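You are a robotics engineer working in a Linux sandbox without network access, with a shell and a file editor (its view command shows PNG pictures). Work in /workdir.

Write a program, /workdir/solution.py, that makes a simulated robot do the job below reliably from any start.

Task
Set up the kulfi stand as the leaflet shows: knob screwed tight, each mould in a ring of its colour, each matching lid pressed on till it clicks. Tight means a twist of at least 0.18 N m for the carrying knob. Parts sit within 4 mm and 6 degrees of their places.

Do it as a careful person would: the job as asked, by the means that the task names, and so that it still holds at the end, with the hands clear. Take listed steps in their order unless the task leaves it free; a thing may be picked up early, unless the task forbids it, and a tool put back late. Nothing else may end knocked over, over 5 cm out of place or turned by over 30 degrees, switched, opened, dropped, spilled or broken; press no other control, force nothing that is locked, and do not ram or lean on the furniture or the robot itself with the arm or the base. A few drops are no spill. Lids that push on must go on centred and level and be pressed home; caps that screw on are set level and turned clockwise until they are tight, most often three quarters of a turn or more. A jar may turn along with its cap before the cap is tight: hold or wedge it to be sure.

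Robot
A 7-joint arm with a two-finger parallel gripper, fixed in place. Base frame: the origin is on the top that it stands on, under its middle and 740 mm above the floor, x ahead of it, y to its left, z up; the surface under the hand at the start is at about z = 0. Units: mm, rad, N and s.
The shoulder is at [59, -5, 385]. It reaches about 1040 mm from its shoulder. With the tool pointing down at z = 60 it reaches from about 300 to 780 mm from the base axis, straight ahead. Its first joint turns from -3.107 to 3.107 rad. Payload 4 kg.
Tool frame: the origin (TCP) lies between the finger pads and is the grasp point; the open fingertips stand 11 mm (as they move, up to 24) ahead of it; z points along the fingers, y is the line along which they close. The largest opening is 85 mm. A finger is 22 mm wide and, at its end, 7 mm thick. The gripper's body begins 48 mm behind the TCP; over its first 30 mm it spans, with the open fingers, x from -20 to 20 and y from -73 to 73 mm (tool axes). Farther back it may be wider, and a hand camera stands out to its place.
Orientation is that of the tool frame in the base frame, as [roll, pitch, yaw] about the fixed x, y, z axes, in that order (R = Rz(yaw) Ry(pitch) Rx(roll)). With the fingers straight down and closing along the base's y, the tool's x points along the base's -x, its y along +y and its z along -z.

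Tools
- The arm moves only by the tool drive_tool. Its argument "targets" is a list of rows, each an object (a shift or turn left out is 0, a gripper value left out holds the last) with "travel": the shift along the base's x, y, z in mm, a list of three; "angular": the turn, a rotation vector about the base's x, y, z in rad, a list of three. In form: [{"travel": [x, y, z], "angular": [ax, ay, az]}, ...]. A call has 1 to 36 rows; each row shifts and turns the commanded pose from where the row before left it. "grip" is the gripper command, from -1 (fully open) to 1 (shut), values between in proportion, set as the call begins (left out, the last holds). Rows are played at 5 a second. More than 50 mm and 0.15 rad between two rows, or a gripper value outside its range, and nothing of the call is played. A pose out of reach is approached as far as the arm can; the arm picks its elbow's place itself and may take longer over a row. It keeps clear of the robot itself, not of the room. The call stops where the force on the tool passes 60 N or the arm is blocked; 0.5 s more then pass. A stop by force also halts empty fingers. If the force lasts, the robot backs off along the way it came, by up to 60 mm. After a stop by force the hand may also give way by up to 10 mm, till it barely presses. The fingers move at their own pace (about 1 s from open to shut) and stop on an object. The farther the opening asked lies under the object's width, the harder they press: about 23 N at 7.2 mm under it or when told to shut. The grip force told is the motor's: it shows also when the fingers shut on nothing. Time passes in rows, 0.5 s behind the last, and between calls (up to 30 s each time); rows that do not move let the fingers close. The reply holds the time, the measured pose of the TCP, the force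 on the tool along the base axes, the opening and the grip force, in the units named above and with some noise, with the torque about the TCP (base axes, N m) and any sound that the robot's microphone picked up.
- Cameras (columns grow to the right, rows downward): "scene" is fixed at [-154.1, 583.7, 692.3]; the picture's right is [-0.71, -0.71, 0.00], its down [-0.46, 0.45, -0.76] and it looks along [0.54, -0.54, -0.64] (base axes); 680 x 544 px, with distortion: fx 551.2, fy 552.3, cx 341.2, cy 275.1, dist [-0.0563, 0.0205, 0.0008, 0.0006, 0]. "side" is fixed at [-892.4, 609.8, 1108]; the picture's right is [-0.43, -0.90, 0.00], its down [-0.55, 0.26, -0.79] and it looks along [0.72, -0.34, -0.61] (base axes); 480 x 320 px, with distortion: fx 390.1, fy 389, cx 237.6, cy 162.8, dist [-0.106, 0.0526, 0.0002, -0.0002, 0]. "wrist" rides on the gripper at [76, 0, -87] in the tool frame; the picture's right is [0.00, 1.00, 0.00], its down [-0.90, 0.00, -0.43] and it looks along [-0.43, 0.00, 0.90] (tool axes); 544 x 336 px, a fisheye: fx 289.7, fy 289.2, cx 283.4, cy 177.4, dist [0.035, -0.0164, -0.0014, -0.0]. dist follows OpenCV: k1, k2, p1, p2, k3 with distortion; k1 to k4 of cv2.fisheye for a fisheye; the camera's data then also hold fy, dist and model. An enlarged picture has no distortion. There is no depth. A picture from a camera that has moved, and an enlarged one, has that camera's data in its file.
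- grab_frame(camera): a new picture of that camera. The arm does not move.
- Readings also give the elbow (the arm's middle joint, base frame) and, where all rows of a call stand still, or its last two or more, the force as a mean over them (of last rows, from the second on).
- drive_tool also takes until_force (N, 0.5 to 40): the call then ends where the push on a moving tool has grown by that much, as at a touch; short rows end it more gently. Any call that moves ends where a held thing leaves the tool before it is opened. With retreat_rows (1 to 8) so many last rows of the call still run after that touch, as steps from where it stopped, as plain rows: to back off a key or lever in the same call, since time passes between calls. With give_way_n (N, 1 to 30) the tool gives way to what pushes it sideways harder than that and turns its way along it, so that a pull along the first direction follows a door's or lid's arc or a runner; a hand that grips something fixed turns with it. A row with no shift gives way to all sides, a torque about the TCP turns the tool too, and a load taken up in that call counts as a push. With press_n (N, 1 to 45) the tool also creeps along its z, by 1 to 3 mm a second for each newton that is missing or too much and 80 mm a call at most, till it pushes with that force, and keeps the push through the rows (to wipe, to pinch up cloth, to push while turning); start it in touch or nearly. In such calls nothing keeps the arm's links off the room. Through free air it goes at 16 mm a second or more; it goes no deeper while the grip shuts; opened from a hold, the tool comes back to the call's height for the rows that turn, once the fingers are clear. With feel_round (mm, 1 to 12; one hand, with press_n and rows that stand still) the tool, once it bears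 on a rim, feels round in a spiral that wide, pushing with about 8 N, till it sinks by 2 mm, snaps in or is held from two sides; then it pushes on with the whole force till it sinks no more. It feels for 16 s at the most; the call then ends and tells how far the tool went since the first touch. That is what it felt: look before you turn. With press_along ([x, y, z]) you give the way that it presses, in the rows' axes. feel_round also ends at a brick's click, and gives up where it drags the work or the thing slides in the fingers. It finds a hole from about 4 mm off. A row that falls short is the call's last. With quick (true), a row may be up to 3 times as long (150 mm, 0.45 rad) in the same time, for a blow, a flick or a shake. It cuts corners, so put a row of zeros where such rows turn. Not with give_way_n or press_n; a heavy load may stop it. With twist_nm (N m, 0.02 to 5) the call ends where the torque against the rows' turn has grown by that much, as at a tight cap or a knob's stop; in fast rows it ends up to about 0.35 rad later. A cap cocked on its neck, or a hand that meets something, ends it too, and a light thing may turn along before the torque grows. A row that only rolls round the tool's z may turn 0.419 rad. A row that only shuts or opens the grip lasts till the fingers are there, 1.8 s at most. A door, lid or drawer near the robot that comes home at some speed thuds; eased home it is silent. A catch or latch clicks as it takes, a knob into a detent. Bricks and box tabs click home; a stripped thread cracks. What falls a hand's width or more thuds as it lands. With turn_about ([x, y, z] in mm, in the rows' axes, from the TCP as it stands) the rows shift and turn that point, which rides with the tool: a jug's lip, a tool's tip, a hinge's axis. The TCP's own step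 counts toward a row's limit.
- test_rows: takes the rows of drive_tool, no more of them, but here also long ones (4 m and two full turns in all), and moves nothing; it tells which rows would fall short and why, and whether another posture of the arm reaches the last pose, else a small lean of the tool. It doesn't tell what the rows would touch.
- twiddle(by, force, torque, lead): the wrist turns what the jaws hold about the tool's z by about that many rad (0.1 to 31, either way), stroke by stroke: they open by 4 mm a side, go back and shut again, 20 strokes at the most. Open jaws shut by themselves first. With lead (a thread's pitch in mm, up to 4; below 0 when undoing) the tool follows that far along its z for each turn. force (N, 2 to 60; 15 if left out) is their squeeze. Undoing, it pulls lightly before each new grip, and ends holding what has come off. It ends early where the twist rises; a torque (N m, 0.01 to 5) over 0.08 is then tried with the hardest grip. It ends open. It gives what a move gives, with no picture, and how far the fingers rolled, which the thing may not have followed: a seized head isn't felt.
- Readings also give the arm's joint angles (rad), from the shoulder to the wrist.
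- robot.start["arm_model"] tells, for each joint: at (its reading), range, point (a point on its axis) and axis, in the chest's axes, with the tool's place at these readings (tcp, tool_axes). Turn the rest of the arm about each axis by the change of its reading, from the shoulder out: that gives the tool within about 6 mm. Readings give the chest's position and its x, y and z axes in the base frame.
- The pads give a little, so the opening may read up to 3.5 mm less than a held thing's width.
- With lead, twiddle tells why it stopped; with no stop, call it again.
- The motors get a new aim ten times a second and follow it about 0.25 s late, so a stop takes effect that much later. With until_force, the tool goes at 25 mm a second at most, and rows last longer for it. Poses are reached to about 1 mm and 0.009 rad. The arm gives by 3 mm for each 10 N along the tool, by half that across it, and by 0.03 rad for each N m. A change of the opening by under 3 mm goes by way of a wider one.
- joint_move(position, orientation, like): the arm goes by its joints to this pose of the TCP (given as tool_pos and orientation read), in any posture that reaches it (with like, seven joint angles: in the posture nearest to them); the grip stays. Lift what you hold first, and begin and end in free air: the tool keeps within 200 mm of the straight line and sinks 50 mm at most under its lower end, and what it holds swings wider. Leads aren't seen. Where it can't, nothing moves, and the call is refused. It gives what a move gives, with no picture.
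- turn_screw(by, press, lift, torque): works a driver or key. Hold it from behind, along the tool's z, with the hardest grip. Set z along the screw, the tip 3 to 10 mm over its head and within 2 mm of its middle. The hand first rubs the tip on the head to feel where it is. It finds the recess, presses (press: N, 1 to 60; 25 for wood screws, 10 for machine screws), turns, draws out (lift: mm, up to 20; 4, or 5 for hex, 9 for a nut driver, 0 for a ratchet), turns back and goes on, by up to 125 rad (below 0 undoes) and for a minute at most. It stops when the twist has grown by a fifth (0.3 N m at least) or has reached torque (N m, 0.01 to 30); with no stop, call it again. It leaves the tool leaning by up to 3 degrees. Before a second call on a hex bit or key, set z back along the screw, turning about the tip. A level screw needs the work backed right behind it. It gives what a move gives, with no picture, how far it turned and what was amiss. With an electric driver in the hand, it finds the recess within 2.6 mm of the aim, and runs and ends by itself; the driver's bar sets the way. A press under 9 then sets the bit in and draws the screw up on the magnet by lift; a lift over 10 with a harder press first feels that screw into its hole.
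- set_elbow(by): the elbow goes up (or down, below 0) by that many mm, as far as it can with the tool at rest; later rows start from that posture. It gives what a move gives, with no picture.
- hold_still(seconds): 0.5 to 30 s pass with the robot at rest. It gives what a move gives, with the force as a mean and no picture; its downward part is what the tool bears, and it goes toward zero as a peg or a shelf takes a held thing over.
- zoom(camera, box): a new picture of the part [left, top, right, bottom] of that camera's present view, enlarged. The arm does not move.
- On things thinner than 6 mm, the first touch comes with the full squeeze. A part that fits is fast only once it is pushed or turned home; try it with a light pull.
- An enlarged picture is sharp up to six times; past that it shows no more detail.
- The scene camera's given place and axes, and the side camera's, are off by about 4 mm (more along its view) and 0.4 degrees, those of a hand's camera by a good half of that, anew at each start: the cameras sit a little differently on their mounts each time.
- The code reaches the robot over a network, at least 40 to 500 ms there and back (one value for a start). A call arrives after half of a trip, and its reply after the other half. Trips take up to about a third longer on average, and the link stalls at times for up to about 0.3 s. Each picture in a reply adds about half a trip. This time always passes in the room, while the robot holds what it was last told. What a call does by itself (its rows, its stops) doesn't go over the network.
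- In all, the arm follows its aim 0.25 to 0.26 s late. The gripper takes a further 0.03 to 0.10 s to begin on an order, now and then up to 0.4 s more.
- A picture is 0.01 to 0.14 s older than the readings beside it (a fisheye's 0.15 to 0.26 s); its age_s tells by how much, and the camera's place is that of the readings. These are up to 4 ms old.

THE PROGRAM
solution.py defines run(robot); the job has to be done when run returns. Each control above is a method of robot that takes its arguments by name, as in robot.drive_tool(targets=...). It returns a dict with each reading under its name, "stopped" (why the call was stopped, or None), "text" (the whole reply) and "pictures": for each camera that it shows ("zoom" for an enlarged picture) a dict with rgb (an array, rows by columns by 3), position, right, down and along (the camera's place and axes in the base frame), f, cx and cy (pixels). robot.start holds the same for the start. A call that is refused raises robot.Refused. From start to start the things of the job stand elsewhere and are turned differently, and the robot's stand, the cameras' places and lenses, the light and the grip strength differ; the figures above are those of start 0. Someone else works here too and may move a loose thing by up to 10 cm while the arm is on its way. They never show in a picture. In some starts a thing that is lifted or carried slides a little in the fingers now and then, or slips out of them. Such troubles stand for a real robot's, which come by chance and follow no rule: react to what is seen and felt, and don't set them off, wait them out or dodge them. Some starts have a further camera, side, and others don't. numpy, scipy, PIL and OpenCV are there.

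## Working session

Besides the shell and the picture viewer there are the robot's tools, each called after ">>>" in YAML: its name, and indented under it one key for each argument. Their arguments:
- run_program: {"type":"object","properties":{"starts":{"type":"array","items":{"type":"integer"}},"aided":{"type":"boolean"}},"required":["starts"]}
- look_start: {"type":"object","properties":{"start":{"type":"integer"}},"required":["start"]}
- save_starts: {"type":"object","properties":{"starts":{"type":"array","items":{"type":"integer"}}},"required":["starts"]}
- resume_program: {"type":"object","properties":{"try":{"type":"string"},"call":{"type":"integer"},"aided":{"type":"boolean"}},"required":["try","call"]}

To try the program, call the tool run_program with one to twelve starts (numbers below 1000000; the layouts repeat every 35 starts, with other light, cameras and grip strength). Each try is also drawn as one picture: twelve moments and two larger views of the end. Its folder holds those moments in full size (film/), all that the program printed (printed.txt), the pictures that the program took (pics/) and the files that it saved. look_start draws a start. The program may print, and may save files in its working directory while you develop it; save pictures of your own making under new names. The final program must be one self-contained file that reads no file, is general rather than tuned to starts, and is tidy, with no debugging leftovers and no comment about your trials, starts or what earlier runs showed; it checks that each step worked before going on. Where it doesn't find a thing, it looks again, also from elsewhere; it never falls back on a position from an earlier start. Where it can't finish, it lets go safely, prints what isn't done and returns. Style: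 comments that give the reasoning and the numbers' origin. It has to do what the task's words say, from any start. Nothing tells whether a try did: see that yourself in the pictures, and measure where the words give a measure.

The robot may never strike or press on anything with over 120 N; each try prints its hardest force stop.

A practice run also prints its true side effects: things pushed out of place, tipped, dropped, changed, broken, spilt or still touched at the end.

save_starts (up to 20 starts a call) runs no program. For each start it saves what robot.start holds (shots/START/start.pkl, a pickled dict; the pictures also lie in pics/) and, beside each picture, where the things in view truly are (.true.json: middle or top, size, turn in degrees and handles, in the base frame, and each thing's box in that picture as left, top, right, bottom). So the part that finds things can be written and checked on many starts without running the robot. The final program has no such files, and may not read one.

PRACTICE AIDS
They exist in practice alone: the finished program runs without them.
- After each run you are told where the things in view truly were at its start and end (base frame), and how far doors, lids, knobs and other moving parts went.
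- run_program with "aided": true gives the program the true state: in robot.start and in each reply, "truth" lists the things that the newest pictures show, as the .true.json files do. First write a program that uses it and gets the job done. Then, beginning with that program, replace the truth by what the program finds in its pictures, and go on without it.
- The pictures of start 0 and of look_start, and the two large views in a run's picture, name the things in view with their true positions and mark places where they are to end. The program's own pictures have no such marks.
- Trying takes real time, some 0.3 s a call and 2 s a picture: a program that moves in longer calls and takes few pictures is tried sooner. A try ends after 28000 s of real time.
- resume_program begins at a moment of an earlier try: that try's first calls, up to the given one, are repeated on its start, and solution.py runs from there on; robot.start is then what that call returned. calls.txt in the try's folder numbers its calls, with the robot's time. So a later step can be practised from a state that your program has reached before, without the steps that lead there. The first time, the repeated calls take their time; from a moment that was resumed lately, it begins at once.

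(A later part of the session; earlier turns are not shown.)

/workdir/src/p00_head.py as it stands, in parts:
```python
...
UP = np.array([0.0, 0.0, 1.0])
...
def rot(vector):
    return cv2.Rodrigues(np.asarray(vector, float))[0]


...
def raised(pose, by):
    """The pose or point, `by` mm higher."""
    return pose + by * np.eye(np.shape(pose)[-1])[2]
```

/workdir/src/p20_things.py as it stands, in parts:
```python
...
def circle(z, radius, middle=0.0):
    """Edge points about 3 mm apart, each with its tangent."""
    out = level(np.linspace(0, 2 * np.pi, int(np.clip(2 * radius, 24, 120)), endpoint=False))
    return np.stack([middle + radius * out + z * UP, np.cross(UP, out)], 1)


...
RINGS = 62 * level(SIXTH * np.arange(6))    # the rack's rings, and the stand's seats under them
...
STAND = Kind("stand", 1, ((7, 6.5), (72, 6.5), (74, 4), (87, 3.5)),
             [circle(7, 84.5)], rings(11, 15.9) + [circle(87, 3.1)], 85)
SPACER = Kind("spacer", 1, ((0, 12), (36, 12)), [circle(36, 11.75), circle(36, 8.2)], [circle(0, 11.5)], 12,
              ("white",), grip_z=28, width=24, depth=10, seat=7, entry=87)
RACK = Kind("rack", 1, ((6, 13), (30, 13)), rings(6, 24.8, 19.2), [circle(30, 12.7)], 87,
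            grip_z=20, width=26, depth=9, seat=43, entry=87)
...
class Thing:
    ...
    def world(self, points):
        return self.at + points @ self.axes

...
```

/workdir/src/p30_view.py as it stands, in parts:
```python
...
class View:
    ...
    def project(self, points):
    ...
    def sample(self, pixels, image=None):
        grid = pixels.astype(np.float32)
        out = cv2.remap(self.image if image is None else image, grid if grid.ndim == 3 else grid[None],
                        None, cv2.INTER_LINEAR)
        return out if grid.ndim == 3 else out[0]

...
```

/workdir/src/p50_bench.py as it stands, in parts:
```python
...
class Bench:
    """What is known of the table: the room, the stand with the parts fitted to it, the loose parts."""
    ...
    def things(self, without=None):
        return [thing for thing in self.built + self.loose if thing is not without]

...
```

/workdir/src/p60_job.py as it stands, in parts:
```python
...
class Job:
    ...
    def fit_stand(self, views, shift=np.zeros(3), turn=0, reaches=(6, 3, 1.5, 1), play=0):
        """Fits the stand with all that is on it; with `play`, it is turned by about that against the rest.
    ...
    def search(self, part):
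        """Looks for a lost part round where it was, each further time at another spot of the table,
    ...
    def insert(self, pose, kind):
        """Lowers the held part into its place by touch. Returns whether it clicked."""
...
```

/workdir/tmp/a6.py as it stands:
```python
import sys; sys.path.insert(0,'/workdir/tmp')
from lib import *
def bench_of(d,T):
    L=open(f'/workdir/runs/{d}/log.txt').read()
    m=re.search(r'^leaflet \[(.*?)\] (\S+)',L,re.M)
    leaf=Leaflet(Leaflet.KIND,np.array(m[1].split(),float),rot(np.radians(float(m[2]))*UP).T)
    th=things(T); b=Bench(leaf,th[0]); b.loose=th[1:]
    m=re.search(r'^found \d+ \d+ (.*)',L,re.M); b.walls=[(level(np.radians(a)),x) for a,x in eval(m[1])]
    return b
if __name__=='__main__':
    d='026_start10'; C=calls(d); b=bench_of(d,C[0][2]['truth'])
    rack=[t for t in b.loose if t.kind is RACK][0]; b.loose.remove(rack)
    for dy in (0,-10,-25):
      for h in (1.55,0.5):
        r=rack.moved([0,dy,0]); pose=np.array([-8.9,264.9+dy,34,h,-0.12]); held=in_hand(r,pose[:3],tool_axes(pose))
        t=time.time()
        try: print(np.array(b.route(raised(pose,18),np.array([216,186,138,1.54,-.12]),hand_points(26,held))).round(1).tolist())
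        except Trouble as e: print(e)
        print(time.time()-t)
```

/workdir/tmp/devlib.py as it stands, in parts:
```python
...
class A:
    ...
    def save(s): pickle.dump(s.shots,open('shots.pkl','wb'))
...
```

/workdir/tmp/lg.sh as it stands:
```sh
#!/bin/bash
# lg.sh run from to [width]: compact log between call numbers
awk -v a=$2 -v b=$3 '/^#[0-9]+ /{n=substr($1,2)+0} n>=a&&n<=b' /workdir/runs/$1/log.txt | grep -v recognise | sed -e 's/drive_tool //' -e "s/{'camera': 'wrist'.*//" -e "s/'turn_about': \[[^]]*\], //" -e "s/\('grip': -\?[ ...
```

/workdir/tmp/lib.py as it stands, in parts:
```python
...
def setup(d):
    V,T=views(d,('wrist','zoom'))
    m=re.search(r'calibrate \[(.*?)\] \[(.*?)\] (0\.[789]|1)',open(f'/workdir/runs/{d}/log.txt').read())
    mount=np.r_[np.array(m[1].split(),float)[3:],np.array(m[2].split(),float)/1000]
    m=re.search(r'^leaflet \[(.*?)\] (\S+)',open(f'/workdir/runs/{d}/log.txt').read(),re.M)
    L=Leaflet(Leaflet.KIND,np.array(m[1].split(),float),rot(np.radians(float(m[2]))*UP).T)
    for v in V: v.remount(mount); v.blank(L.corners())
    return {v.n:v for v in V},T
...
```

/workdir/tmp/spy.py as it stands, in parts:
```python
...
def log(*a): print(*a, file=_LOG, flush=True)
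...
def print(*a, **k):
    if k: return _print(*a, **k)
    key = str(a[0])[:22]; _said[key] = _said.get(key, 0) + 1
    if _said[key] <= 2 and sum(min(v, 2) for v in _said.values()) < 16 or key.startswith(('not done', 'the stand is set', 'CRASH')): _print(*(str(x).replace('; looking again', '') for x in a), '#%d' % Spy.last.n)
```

```bash
cd /workdir && grep -H "held rack\|fitted rack\|seen rack.*shift" runs/02[4-7]_*/log.txt | sed -e 's/runs\///' -e 's/\/log.txt://' | grep -v "026_start10\|024_start10" | grep "held" | cut -c1-150; tmp/lg.sh 027_start15 46 63 190 | grep -v "seen.*\(lid\|mould\)"
```

```text
024_start0   held rack moved [-0.29 -1.12  0.05] axis [ 0.02 -0.01 -0.  ] 0.63 err [-0.6, 0.4, -0.4, 0.3]
024_start13   held rack moved [-0.25 -0.66  5.13] axis [ 0.   -0.01  0.  ] 0.65 err [-0.3, 1.2, -1.2, -0.5]
024_start16   held rack moved [-0.28 -0.25  0.12] axis [-0.01 -0.01  0.  ] 0.63 err [0.2, 0.0, -0.3, 0.3]
024_start32   held rack moved [ 0.1  -0.83  3.66] axis [0.01 0.03 0.  ] 0.50 err [-1.3, 0.8, -3.3, 0.1]
024_start34   held rack moved [-0.46 -0.18  1.67] axis [-0.   -0.01  0.  ] 0.65 err [-0.1, -0.5, -2.2, -0.3]
025_start0   held rack moved [-0.24 -1.42  0.15] axis [-0.    0.01  0.  ] 0.61 err [-0.7, 1.5, -0.0, -0.5]
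025_start14   held rack moved [-0.59 -0.01  0.6 ] axis [-0.  0.  0.] 0.71 err [0.3, 0.4, -0.4, -0.1]
025_start32   held rack moved [-0.08  0.54  0.17] axis [ 0.01 -0.01  0.  ] 0.82 err [-0.6, 1.1, -0.5, 0.5]
026_start5   held rack moved [ 0.44 -0.57  1.38] axis [-0. -0.  0.] 0.69 err [0.1, 0.6, -1.6, -0.4]
027_start1   held rack moved [-0.77 -0.07  0.24] axis [ 0.03 -0.   -0.  ] 0.66 err [-0.2, -0.1, -0.9, -0.5]
027_start10   held rack moved [-0.66 -0.41  1.66] axis [ 0.01 -0.   -0.  ] 0.73 err [-0.1, 0.0, -1.9, -0.6]
027_start11   held rack moved [-0.71 -0.51  0.1 ] axis [0.02 0.   0.  ] 0.73 err [0.7, -0.6, -0.7, 0.7]
027_start15   held rack moved [-0.94 -0.37  1.74] axis [0.   0.01 0.  ] 0.69 err [-0.2, -0.2, -2.3, 0.0]
027_start4   held rack moved [-0.77 -0.69  0.17] axis [ 0.02 -0.01 -0.  ] 0.70 err [-0.1, 0.5, -0.3, 0.1]
027_start6   held rack moved [-1.06  0.74  1.49] axis [-0.01 -0.    0.  ] 0.73 err [-0.4, 0.3, -1.3, -0.2]
027_start7   held rack moved [-0.39  0.37  1.86] axis [0.   0.01 0.  ] 0.67 err [-0.7, 0.2, -2.3, 0.3]
027_start9   held rack moved [-0.96 -0.36  1.72] axis [-0.   -0.01  0.  ] 0.74 err [-1.0, 0.3, -2.0, 0.2]
#46 {n: 9, d: [-243.1, -11.9, -37.6]} t 101.3 [120.3, 289.5, 125.1] F [-0.5, -0.3, 0.2] Mz 0.02 w 43.6  
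#47 grab_frame 
   seen rack [119.65 287.67   0.  ] shift 0.8 err [-0.4, 0.7, 0.0, -0.3]
#48 {until_force: 6, n: 5, d: [-0.7, -1.8, -71.0]} t 106.1 [118.4, 286.9, 53.7] F [-0.1, 0.0, 0.1] Mz 0.01 w 43.6  
#49 {n: 1, d: [0.9, 0.5, 0.3]} t 107.2 [119.5, 286.9, 53.7] F [0.4, 0.5, 0.4] Mz 0.02 w 43.6  
#50 {until_force: 6, n: 1, d: [0.1, 0.8, -18.7]} t 108.8 [119.1, 288.4, 34.5] F [0.2, 1.5, -0.8] Mz -0.02 w 43.6  
#51 {grip: 1.0, n: 1, } t 110.2 [119.0, 288.4, 34.6] F [-0.5, -0.2, 1.5] Mz 0.04 w 26.1  
#52 {n: 3, d: [0.0, 0.0, 18.0]} t 111.6 [120.1, 288.2, 54.1] F [-0.8, -0.2, -1.0] Mz 0.01 w 26.1  
#53 {n: 4, d: [20.0, 34.6, 0.0]} t 114.6 [140.3, 321.1, 53.5] F [-1.4, 0.0, -1.0] Mz 0.0 w 26.1  
place rack [362.95 301.95  43.  ] merit 24.0 [362.75 302.82  77.6    1.81   0.  ]
#54 {n: 11, d: [222.4, -18.3, 85.1]} t 117.6 [363.7, 302.6, 136.0] F [-0.1, -0.6, -1.2] Mz 0.01 w 26.1  
#55 zoom 
   held rack moved [-0.94 -0.37  1.74] axis [0.   0.01 0.  ] 0.69 err [-0.2, -0.2, -2.3, 0.0]
   stand [362.91 302.02   0.  ] 4.5 0.60 truth [-1.1, 1.0, -0.5, 2.5]
#56 {until_force: 6, n: 4, d: [-0.9, 1.3, -9.7]} t 122.6 [362.8, 304.5, 127.6] F [0.9, 0.4, -0.3] Mz 0.01 w 26.1  
#57 {n: 1, d: [0.1, -0.5, -0.9]} t 123.6 [363.0, 303.3, 126.6] F [-1.4, 0.5, -0.8] Mz -0.01 w 26.1  
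#58 {n: 1, d: [-0.1, 0.4, -0.2]} t 124.6 [362.8, 304.5, 126.5] F [-0.1, 1.1, 0.4] Mz 0.02 w 26.1  
#59 {n: 1, d: [0.1, -0.5, -0.1]} t 125.6 [362.9, 304.4, 126.5] F [-0.3, -0.2, -0.7] Mz 0.02 w 26.1  
#60 {n: 1, d: [-0.0, -0.4, -0.1]} t 126.6 [363.1, 303.3, 126.1] F [-0.3, -0.3, -0.4] Mz 0.0 w 26.1  
#61 {n: 1, d: [-0.1, 0.4, 0.2]} t 127.7 [363.0, 303.4, 126.2] F [-0.6, -0.5, 0.0] Mz -0.02 w 26.1  
#62 {until_force: 4, n: 3, d: [0.0, 0.0, -52.9]} t 130.9 [362.2, 303.2, 77.5] F [0.9, -0.7, 0.7] Mz -0.01 w 26.1 stopped in row 3: the force on the tool changed by as much as was asked; the 
   inserted -1.8 
#63 {grip: 0.19, n: 1, } t 132.6 [361.6, 303.4, 77.5] F [0.3, 1.0, 0.8] Mz -0.01 w 33.6  
```

```bash
cd /workdir && cat > tmp/a10.py <<'E'
import sys,os; sys.path.insert(0,'/workdir/tmp')
from a6 import *
def truth(*a): return None
for d in sorted(glob.glob('runs/02[4-7]_*')):
    d=os.path.basename(d); L=open(f'runs/{d}/log.txt').read()
    m=re.search(r'#(\d+) zoom.*\n   held rack',L)
    if not m or d in('024_start10','026_start10'): continue
    V,T=setup(d); v=V[int(m[1])]
    prev=re.findall(r'   stand \[(.*?)\] (\S+) (\S+) truth',L[:m.start()])[-1]
    st=Thing(STAND,np.array(prev[0].split(),float),rot(np.radians(float(prev[1]))*UP).T)
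    j=Job.__new__(Job); j.bench=Bench(None,st); j.bench.built.append(Thing(SPACER,raised(st.at,7))); j.held=None
    rk=[t for t in things(v.truth) if t.kind is RACK]; j.bench.loose=rk
    out=[]
    for turn,reaches in ((0,(1.5,1)),(0,(3,1.5,1)),(0,(6,3,1.5,1)),(-.03,(6,3,1.5,1)),(.03,(6,3,1.5,1)),(-.04,(1.5,1)),(.04,(1.5,1))):
        s,b=j.fit_stand([v],turn=turn,reaches=reaches); out.append('%+.1f %.2f'%(np.degrees(b[0].turn-st.turn),s))
    print(d,' | '.join(out))
E
python3 tmp/a10.py
```

```text
024_start0 -0.8 0.52 | -0.8 0.53 | -0.7 0.54 | -1.0 0.51 | +1.6 0.53 | -1.1 0.50 | +1.6 0.53
024_start13 -0.1 0.58 | -0.1 0.58 | -0.1 0.58 | -1.9 0.58 | +1.6 0.56 | -2.3 0.55 | +1.6 0.57
024_start16 -0.1 0.55 | -0.1 0.56 | -0.1 0.55 | -1.8 0.52 | +1.6 0.54 | -1.8 0.51 | +2.6 0.51
024_start32 -0.1 0.75 | -0.1 0.75 | -0.1 0.76 | -1.8 0.68 | +1.8 0.66 | -2.8 0.70 | +2.1 0.66
024_start34 +0.3 0.60 | +0.3 0.60 | +0.3 0.60 | -1.3 0.57 | +1.2 0.58 | -2.9 0.62 | +1.2 0.58
025_start0 -0.2 0.56 | -0.2 0.55 | -0.2 0.56 | -2.4 0.54 | +2.5 0.53 | -2.5 0.52 | +2.5 0.51
025_start14 +0.0 0.64 | +0.0 0.65 | +0.0 0.65 | -1.8 0.63 | +1.9 0.60 | -2.3 0.63 | +2.3 0.60
025_start32 -0.0 0.67 | -0.0 0.68 | -0.0 0.67 | -1.8 0.62 | +1.7 0.62 | -2.5 0.65 | +2.0 0.59
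026_start5 -0.0 0.71 | -0.0 0.72 | -0.0 0.71 | -1.4 0.66 | +1.3 0.69 | -2.3 0.66 | +2.2 0.67
027_start1 -0.1 0.57 | -0.1 0.58 | -0.1 0.58 | -1.4 0.57 | +1.5 0.61 | -2.6 0.60 | +2.0 0.60
027_start10 +0.1 0.67 | +0.1 0.67 | +0.1 0.68 | -1.2 0.67 | +1.6 0.70 | -2.5 0.65 | +1.9 0.69
027_start11 -0.0 0.68 | -0.0 0.69 | -0.0 0.70 | -2.2 0.65 | +1.9 0.64 | -2.3 0.67 | +2.1 0.64
027_start15 +0.3 0.60 | +0.3 0.59 | +0.3 0.59 | -2.1 0.60 | +0.3 0.59 | -2.1 0.59 | +0.4 0.58
027_start4 -0.1 0.72 | -0.1 0.72 | -0.1 0.73 | -1.6 0.69 | +1.6 0.72 | -1.7 0.68 | +2.1 0.70
027_start6 +0.0 0.56 | +0.0 0.56 | +0.0 0.56 | -1.8 0.54 | +1.9 0.55 | -2.3 0.56 | +1.9 0.54
027_start7 +0.1 0.72 | +0.1 0.71 | +0.1 0.71 | -1.8 0.63 | +1.6 0.61 | -2.1 0.61 | +2.6 0.65
027_start9 +0.1 0.66 | +0.0 0.65 | +0.0 0.66 | -2.1 0.61 | +1.8 0.59 | -2.3 0.62 | +2.2 0.61
```

```bash
cd /workdir && for r in 027_start15 024_start0; do grep "^   stand\|^calib\|held rack" runs/$r/log.txt | head -13 | cut -c1-100; done; python3 - <<'E'
import re,glob,numpy as np
for f in sorted(glob.glob('/workdir/runs/02[5-7]_*/log.txt')):
    e=np.array([(float(m[1]),float(m[2])) for m in re.finditer(r'   stand \[.*?\] \S+ (\S+) truth \[.*, (\S+)\]',open(f).read())])
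    if len(e)>20: print(f.split('/')[3],len(e),'bad turn (>1.2):',[(i,*map(float,x)) for i,x in enumerate(e) if abs(x[1])>1.2][:12])
E
```

```text
   stand [364.71 302.78   0.  ] 1.2 0.52 truth [1.7, 0.8, -0.5, -0.8]
   stand [365.58 299.4    0.  ] 3.9 0.52 truth [2.6, -2.6, -0.5, 1.9]
   stand [365.1  305.11   0.  ] 3.6 0.56 truth [2.1, 3.1, -0.5, 1.6]
   stand [359.3  303.87   0.  ] 3.6 0.54 truth [-3.7, 1.9, -0.5, 1.6]
calibrate [-0.59 -0.43 -0.    0.87  0.84  4.73] [-0.56 -0.47 -0.44] 0.8115942028985508
   stand [362.74 302.36   0.  ] 4.2 0.81 truth [-0.3, 0.4, -0.5, 2.2]
   stand [362.85 302.5    0.  ] 4.0 0.84 truth [-0.1, 0.5, -0.5, 2.0]
   stand [362.95 301.95   0.  ] 4.2 0.82 truth [-1.0, 1.0, -0.5, 2.2]
   held rack moved [-0.94 -0.37  1.74] axis [0.   0.01 0.  ] 0.69 err [-0.2, -0.2, -2.3, 0.0]
   stand [362.91 302.02   0.  ] 4.5 0.60 truth [-1.1, 1.0, -0.5, 2.5]
   stand [362.92 301.88   0.  ] 4.7 0.61 truth [-1.1, 0.9, -0.5, 2.7]
   stand [363.13 301.94   0.  ] 4.7 0.60 truth [-0.9, 0.9, -0.5, 2.7]
   stand [362.55 302.04   0.  ] 4.1 0.63 truth [-0.4, 0.0, -0.5, 2.1]
   stand [359.81  57.9    0.  ] 15.1 0.69 truth [-1.2, 1.9, -0.5, 0.1]
   stand [361.05  56.39   0.  ] 15.0 0.85 truth [0.1, 0.4, -0.5, 0.0]
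   stand [360.65  58.89   0.  ] 12.6 0.76 truth [-0.4, 2.9, -0.5, -2.4]
   stand [358.19  57.74   0.  ] 14.8 0.83 truth [-2.8, 1.7, -0.5, -0.2]
calibrate [-0.13 -0.22  0.    1.5  -0.03  0.19] [-1.95 -2.42 -1.55] 0.884963768115942
   stand [359.83  57.45   0.  ] 15.0 0.89 truth [-1.2, 1.5, -0.5, -0.0]
   stand [359.78  57.23   0.  ] 14.9 0.78 truth [-1.2, 1.2, -0.5, -0.1]
   stand [359.11  58.59   0.  ] 13.1 0.79 truth [-1.9, 0.6, -0.5, -1.9]
   held rack moved [-0.29 -1.12  0.05] axis [ 0.02 -0.01 -0.  ] 0.63 err [-0.6, 0.4, -0.4, 0.3]
   stand [359.61  59.14   0.  ] 12.3 0.52 truth [-1.4, 1.1, -0.5, -2.7]
   stand [359.35  58.95   0.  ] 12.0 0.65 truth [-1.7, 0.9, -0.5, -3.0]
   stand [359.41  59.14   0.  ] 12.0 0.64 truth [-1.6, 1.1, -0.5, -3.0]
   stand [358.81  59.78   0.  ] 11.1 0.68 truth [-1.2, 1.8, -0.5, -2.9]
026_start5 27 bad turn (>1.2): [(11, 0.51, 5.2), (12, 0.48, 5.2), (13, 0.51, 2.2), (14, 0.52, 1.3), (15, 0.52, 2.2), (16, 0.68, -4.2), (17, 0.66, -4.3), (18, 0.64, -3.2), (19, 0.62, -3.0), (20, 0.66, -3.8), (21, 0.69, -3.9), (22, 0.65, -4.2)]
027_start1 37 bad turn (>1.2): [(0, 0.43, -2.4)]
027_start10 39 bad turn (>1.2): [(2, 0.59, 1.3), (3, 0.58, -1.5), (10, 0.69, -1.3), (11, 0.68, -1.3), (12, 0.67, 1.6), (13, 0.64, 1.4), (14, 0.74, 1.6), (15, 0.65, 1.6), (16, 0.69, 1.7), (17, 0.6, 1.7), (18, 0.65, 2.0), (19, 0.61, 1.8)]
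027_start11 36 bad turn (>1.2): [(2, 0.59, -1.8)]
027_start15 36 bad turn (>1.2): [(1, 0.52, 1.9), (2, 0.56, 1.6), (3, 0.54, 1.6), (4, 0.81, 2.2), (5, 0.84, 2.0), (6, 0.82, 2.2), (7, 0.6, 2.5), (8, 0.61, 2.7), (9, 0.6, 2.7), (10, 0.63, 2.1), (11, 0.62, 2.2)]
027_start4 24 bad turn (>1.2): [(2, 0.58, -1.7), (5, 0.79, 1.8), (6, 0.82, 1.8)]
027_start6 36 bad turn (>1.2): [(2, 0.61, 1.6), (3, 0.6, -1.3)]
027_start7 37 bad turn (>1.2): [(1, 0.62, 1.6), (2, 0.59, 1.7), (3, 0.61, 1.7)]
027_start9 22 bad turn (>1.2): [(2, 0.62, -1.3)]
```

```bash
cd /workdir && cat > tmp/a11.py <<'E'
import sys,os; sys.path.insert(0,'/workdir/tmp')
from a6 import *
from PIL import Image
rows=[]
for d in ('027_start15','027_start4','027_start10'):
    V,T=setup(d); Z=[v for k,v in V.items() if v.model is None][:3]
    st=things(T)[0]; j=Job.__new__(Job); j.bench=Bench(None,st); j.held=None
    print(d,[('%+.1f %.2f'%(np.degrees(b[0].turn-st.turn),s)) for s,b in (j.fit_stand(Z,turn=t) for t in (-.06,-.03,0,.03,.06))])
    st=j.fit_stand(Z,turn=0)[1][0]
    ims=[]
    for v in Z[:2]:
        g=np.stack(np.meshgrid(np.arange(-24,24,.24),np.arange(-24,24,.24)),-1)
        for k in (0,2,4):
            P=st.world(RINGS[k]+np.dstack([g,0*g[...,0]+11])); im=v.sample(v.project(P),v.rgb.astype(np.float32))
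            im=np.clip((im-im.min())/(np.ptp(im)+1)*255,0,255).astype(np.uint8).copy()
            for a in np.arange(0,6.28,.3): cv2.circle(im,(int(100+15.9/.24*np.cos(a)),int(100+15.9/.24*np.sin(a))),1,(255,0,0),-1)
            ims.append(im)
    rows.append(np.hstack(ims))
Image.fromarray(np.vstack(rows)).save('tmp/v.png')
E
python3 tmp/a11.py
```

```text
027_start15 ['-1.8 0.79', '-1.4 0.80', '+0.2 0.75', '+1.9 0.80', '+2.1 0.80']
027_start4 ['-2.1 0.83', '-1.6 0.84', '-0.2 0.87', '+1.6 0.82', '+1.9 0.80']
027_start10 ['-2.1 0.83', '-1.4 0.81', '-0.3 0.84', '+1.5 0.84', '+1.7 0.81']
```

View /workdir/tmp/v.png

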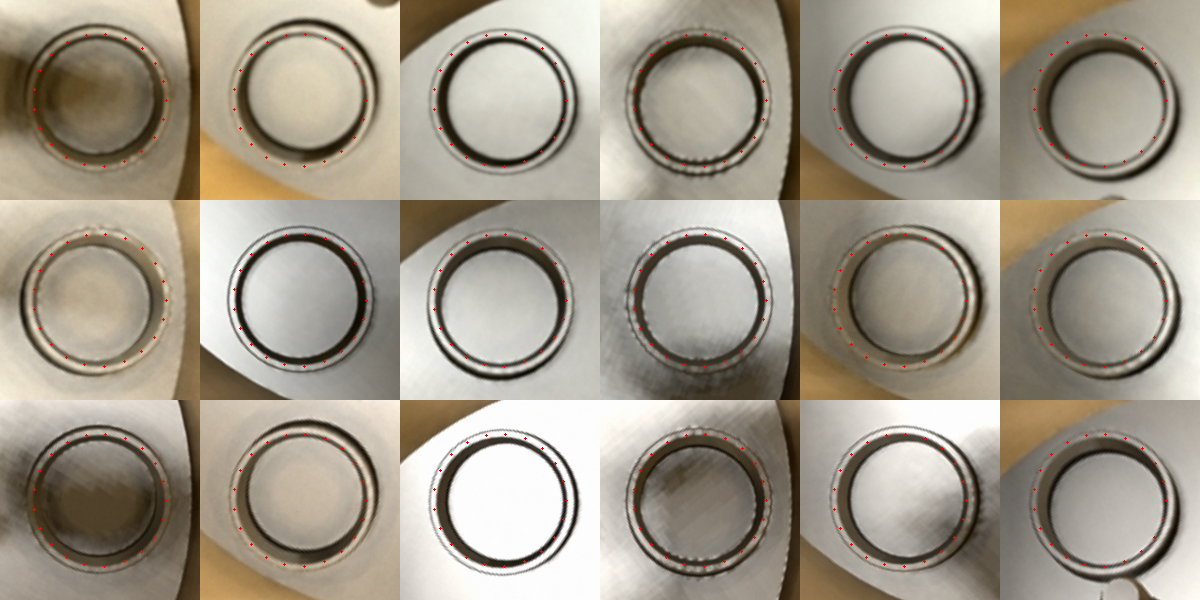

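```bash
cd /workdir && wc -l src/*.py && cat build.sh && cat src/p00_head.py src/p10_arm.py
```

```text
   57 src/p00_head.py
  140 src/p10_arm.py
  166 src/p20_things.py
  169 src/p30_view.py
  318 src/p40_find.py
  176 src/p50_bench.py
  733 src/p60_job.py
 1759 total
#!/bin/bash
# build.sh dev ['{"mould":.5}'] | final
cd /workdir
if [ "$1" = final ]; then cat src/p*.py | grep -v '  # dev$' > solution.py; else cat src/p*.py tmp/spy.py | sed "s/^DROP = {}/DROP = ${2:-{\}}/" > solution.py; fi
python3 -m py_compile solution.py && wc -l solution.py
"""Sets up the kulfi stand: spacer, ring rack, knob, six moulds, six lids, in the leaflet's order.

Everything is found with the hand's camera, by pulling edge models of the parts onto the pictures.
Each part is looked at just before it is gripped, again in the hand just before it is put in,
and once more when it has been let go. Units: mm, rad, N; base frame unless said otherwise.
"""
from contextlib import suppress
from dataclasses import dataclass, field, replace
from functools import cache
from itertools import islice, product

import cv2
import numpy as np
from scipy.spatial.transform import Rotation

UP = np.array([0.0, 0.0, 1.0])
SIXTH = np.pi / 3


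class Trouble(Exception):
    """A step did not work."""


def rot(vector):
    return cv2.Rodrigues(np.asarray(vector, float))[0]


def norm(vectors):
    return np.linalg.norm(vectors, axis=-1)


def unit(vectors):
    return vectors / (norm(vectors)[..., None] + 1e-12)


def level(bearing):
    """Level unit vectors with these bearings."""
    return np.stack([np.cos(bearing), np.sin(bearing), np.zeros_like(bearing, float)], -1)


def bearing(vectors):
    return np.arctan2(vectors[..., 1], vectors[..., 0])


def wrap(angle, period=2 * np.pi):
    return (angle + period / 2) % period - period / 2


def block(*ranges):
    """27 points that span a box."""
    return np.stack(np.meshgrid(*(np.linspace(low, high, 3) for low, high in ranges)), -1).reshape(-1, 3)


def raised(pose, by):
    """The pose or point, `by` mm higher."""
    return pose + by * np.eye(np.shape(pose)[-1])[2]


# ---------------------------------------------------------------- the arm
# A pose is [x, y, z, heading, tilt]: the TCP, the bearing of the hand's camera from it, and the
# turn about the fingers' closing line, which always stays level (above 0 the camera rises).

SHOULDER = np.array([60.0, 0.0, 385.0])            # on the first joint's axis
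UPPER_ARM, FOREARM, WRIST = 421.0, 314.5, 309.5    # between the joints of the arm's model
CAMERA = np.array([76.0, 0.0, -87.0])              # in the tool frame, with right, down and along
CAMERA_AXES = np.array([[0, 1, 0], [-0.903, 0, -0.43], [-0.43, 0, 0.903]])
OPEN = 85.0


def tool_axes(poses):
    """The tool's x, y and z, as rows."""
    out, tilt = level(poses[..., 3]), poses[..., 4, None]
    return np.stack([out * np.cos(tilt) + UP * np.sin(tilt), np.cross(out, UP),
                     out * np.sin(tilt) - UP * np.cos(tilt)], -2)


def fingertip(opening):
    """How far the fingertips stand ahead of the TCP: they swing on links of 57.5 mm."""
    return np.sqrt(57.5 ** 2 - (opening / 2 - 5.5) ** 2) - 33


def finger(opening):
    """Sections through a finger from tip to palm, each as its four corners in the tool frame.
    The tip is 22 by 7 mm; the rest was measured in pictures of the hand."""
    tip, y = fingertip(opening), opening / 2
    sections = [(tip, y, y + 7, 11), (tip - 6, y, y + 13, 11), (tip - 30, y, y + 18, 11),
                (tip - 42, y, y + 32, 20), (-65, 0, 62 + 0.16 * opening, 20), (-90, 0, 60, 20)]
    return np.array([[(-x, inner, z), (-x, outer, z), (x, outer, z), (x, inner, z)]
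                     for z, inner, outer, x in sections])


def posture(poses):
    """The arm with its elbow up: elbow, wrist, and how far (rad) its joints are from their ends."""
    axes = tool_axes(poses)
    wrist = poses[..., :3] - WRIST * axes[..., 2, :]
    span, way = norm(wrist - SHOULDER), unit(wrist - SHOULDER)
    side = unit(np.cross(UP, way))
    bend = np.arccos(np.clip((span ** 2 - UPPER_ARM ** 2 - FOREARM ** 2) / (2 * UPPER_ARM * FOREARM), -1, 1))
    rise = np.arctan2(FOREARM * np.sin(bend), UPPER_ARM + FOREARM * np.cos(bend))[..., None]
    elbow = SHOULDER + UPPER_ARM * (way * np.cos(rise) + np.cross(way, side) * np.sin(rise))
    spin = poses[..., 3] - bearing(wrist - SHOULDER)
    # The elbow ends at 2.53 and is slow when nearly straight; the last joint ends at 3.05, but
    # drifts by some tenths as the elbow swings.
    return elbow, wrist, np.min([4 * (2.52 - bend), bend - 0.4, 2.75 - np.abs(spin)], axis=0)


class Arm:
    """Moves start from the measured pose, so a call that ends early cannot mislead the next."""

    def __init__(self, robot):
        self.robot, self.state = robot, robot.start
        self.asked = OPEN    # the opening last asked for
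        self.sounds = ""

    @property
    def tcp(self):
        return np.array(self.state["tool_pos"], float)

    @property
    def axes(self):
        return Rotation.from_euler("xyz", self.state["orientation"]).as_matrix().T

    @property
    def pose(self):
        _, y, z = self.axes
        heading = np.arctan2(y[0], -y[1])
        near = bearing(self.tcp - SHOULDER) + sum(self.state["joint angles"][4::2])
        return np.array([*self.tcp, near + wrap(heading - near), np.arctan2(z @ level(heading), -z[2])])

    def drive(self, rows, **options):
        """Plays rows of [shift, turn]. Returns why it stopped, or None."""
        self.state = self.robot.drive_tool(
            targets=[{"travel": row[:3], "angular": row[3:]} for row in np.array(rows, float).tolist()],
            **options)
        self.sounds += str(self.state.get("heard", ""))
        for key in self.state:
            if key.startswith("out of reach") or "leant on" in key:
                raise Trouble(key)
        return self.state["stopped"]

    def rows(self, path):
        """Rows along straight legs; a leg begins and ends at half pace to keep its corners."""
        poses = [self.pose]
        for goal in path:
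            start = poses[-1]
            change = goal - start
            count = max(norm(change[:3]) / 46, norm(change[3:]) / 0.135)    # a row: 50 mm, 0.15 rad
            pace = np.ones(1) if count < 0.5 else np.r_[0.5, np.ones(int(np.ceil(count - 1))), 0.5]
            poses += list(start + change * (np.cumsum(pace) / pace.sum())[:, None])
        poses = np.array(poses)
        axes = tool_axes(poses)
        axes[0] = self.axes
        turns = Rotation.from_matrix(axes[1:].transpose(0, 2, 1) @ axes[:-1]).as_rotvec()
        return np.hstack([np.diff(poses[:, :3], axis=0), turns])

    def follow(self, path, **options):
        """Goes through free air; any stop is trouble. It ends with two still rows, since a picture
        is up to 0.26 s older than the camera's place that comes with it."""
        rows = np.vstack([self.rows(path), np.zeros((2, 6))])
        for part in np.array_split(rows, -(-len(rows) // 36)):
            if self.drive(part, **options):
                raise Trouble(self.state["stopped"])

    def shift(self, by, step=25, **options):
        count = max(1, int(np.ceil(norm(by) / step)))
        return self.drive([np.r_[by / count, 0, 0, 0]] * count, **options)

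    def roll(self, by):
        """Turns the upright tool about its own axis, for which a row may be 0.419 rad."""
        count = int(abs(by) / 0.35) + 1
        if self.drive([np.r_[0, 0, 0, -self.axes[2] * by / count]] * count):
            raise Trouble(self.state["stopped"])

    def settle(self, pose, point=np.zeros(3), within=0.5):
        """Takes out the 1 to 3 mm that the joints' friction leaves, at a point in the tool frame."""
        goal = pose[:3] + point @ tool_axes(pose)
        for _ in range(5):
            error = goal - self.tcp - point @ self.axes
            if norm(error * [1, 1, 0.4]) < within:
                return
            if self.shift(0.7 * error):
                raise Trouble(self.state["stopped"])

    def grip(self, opening):
        self.asked = opening
        self.drive([np.zeros(6)], grip=float(np.clip(1 - 2 * opening / OPEN, -1, 1)))

    def raise_elbow(self):
        """The elbow swings aside as the hand turns; the checks for reach and room assume it up."""
        if self.state["elbow"][2] < posture(self.pose)[0][2] - 60 or abs(self.state["joint angles"][2]) > 1.1:
            self.state = self.robot.set_elbow(by=300)

    @property
    def twisted(self):
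        """Whether the shoulder or the wrist has flipped over, which leaves little room to turn."""
        joints = self.state["joint angles"]
        return abs(joints[2]) > 1.1 or (abs(joints[4]) > 1.6 and joints[5] < -0.2)
```

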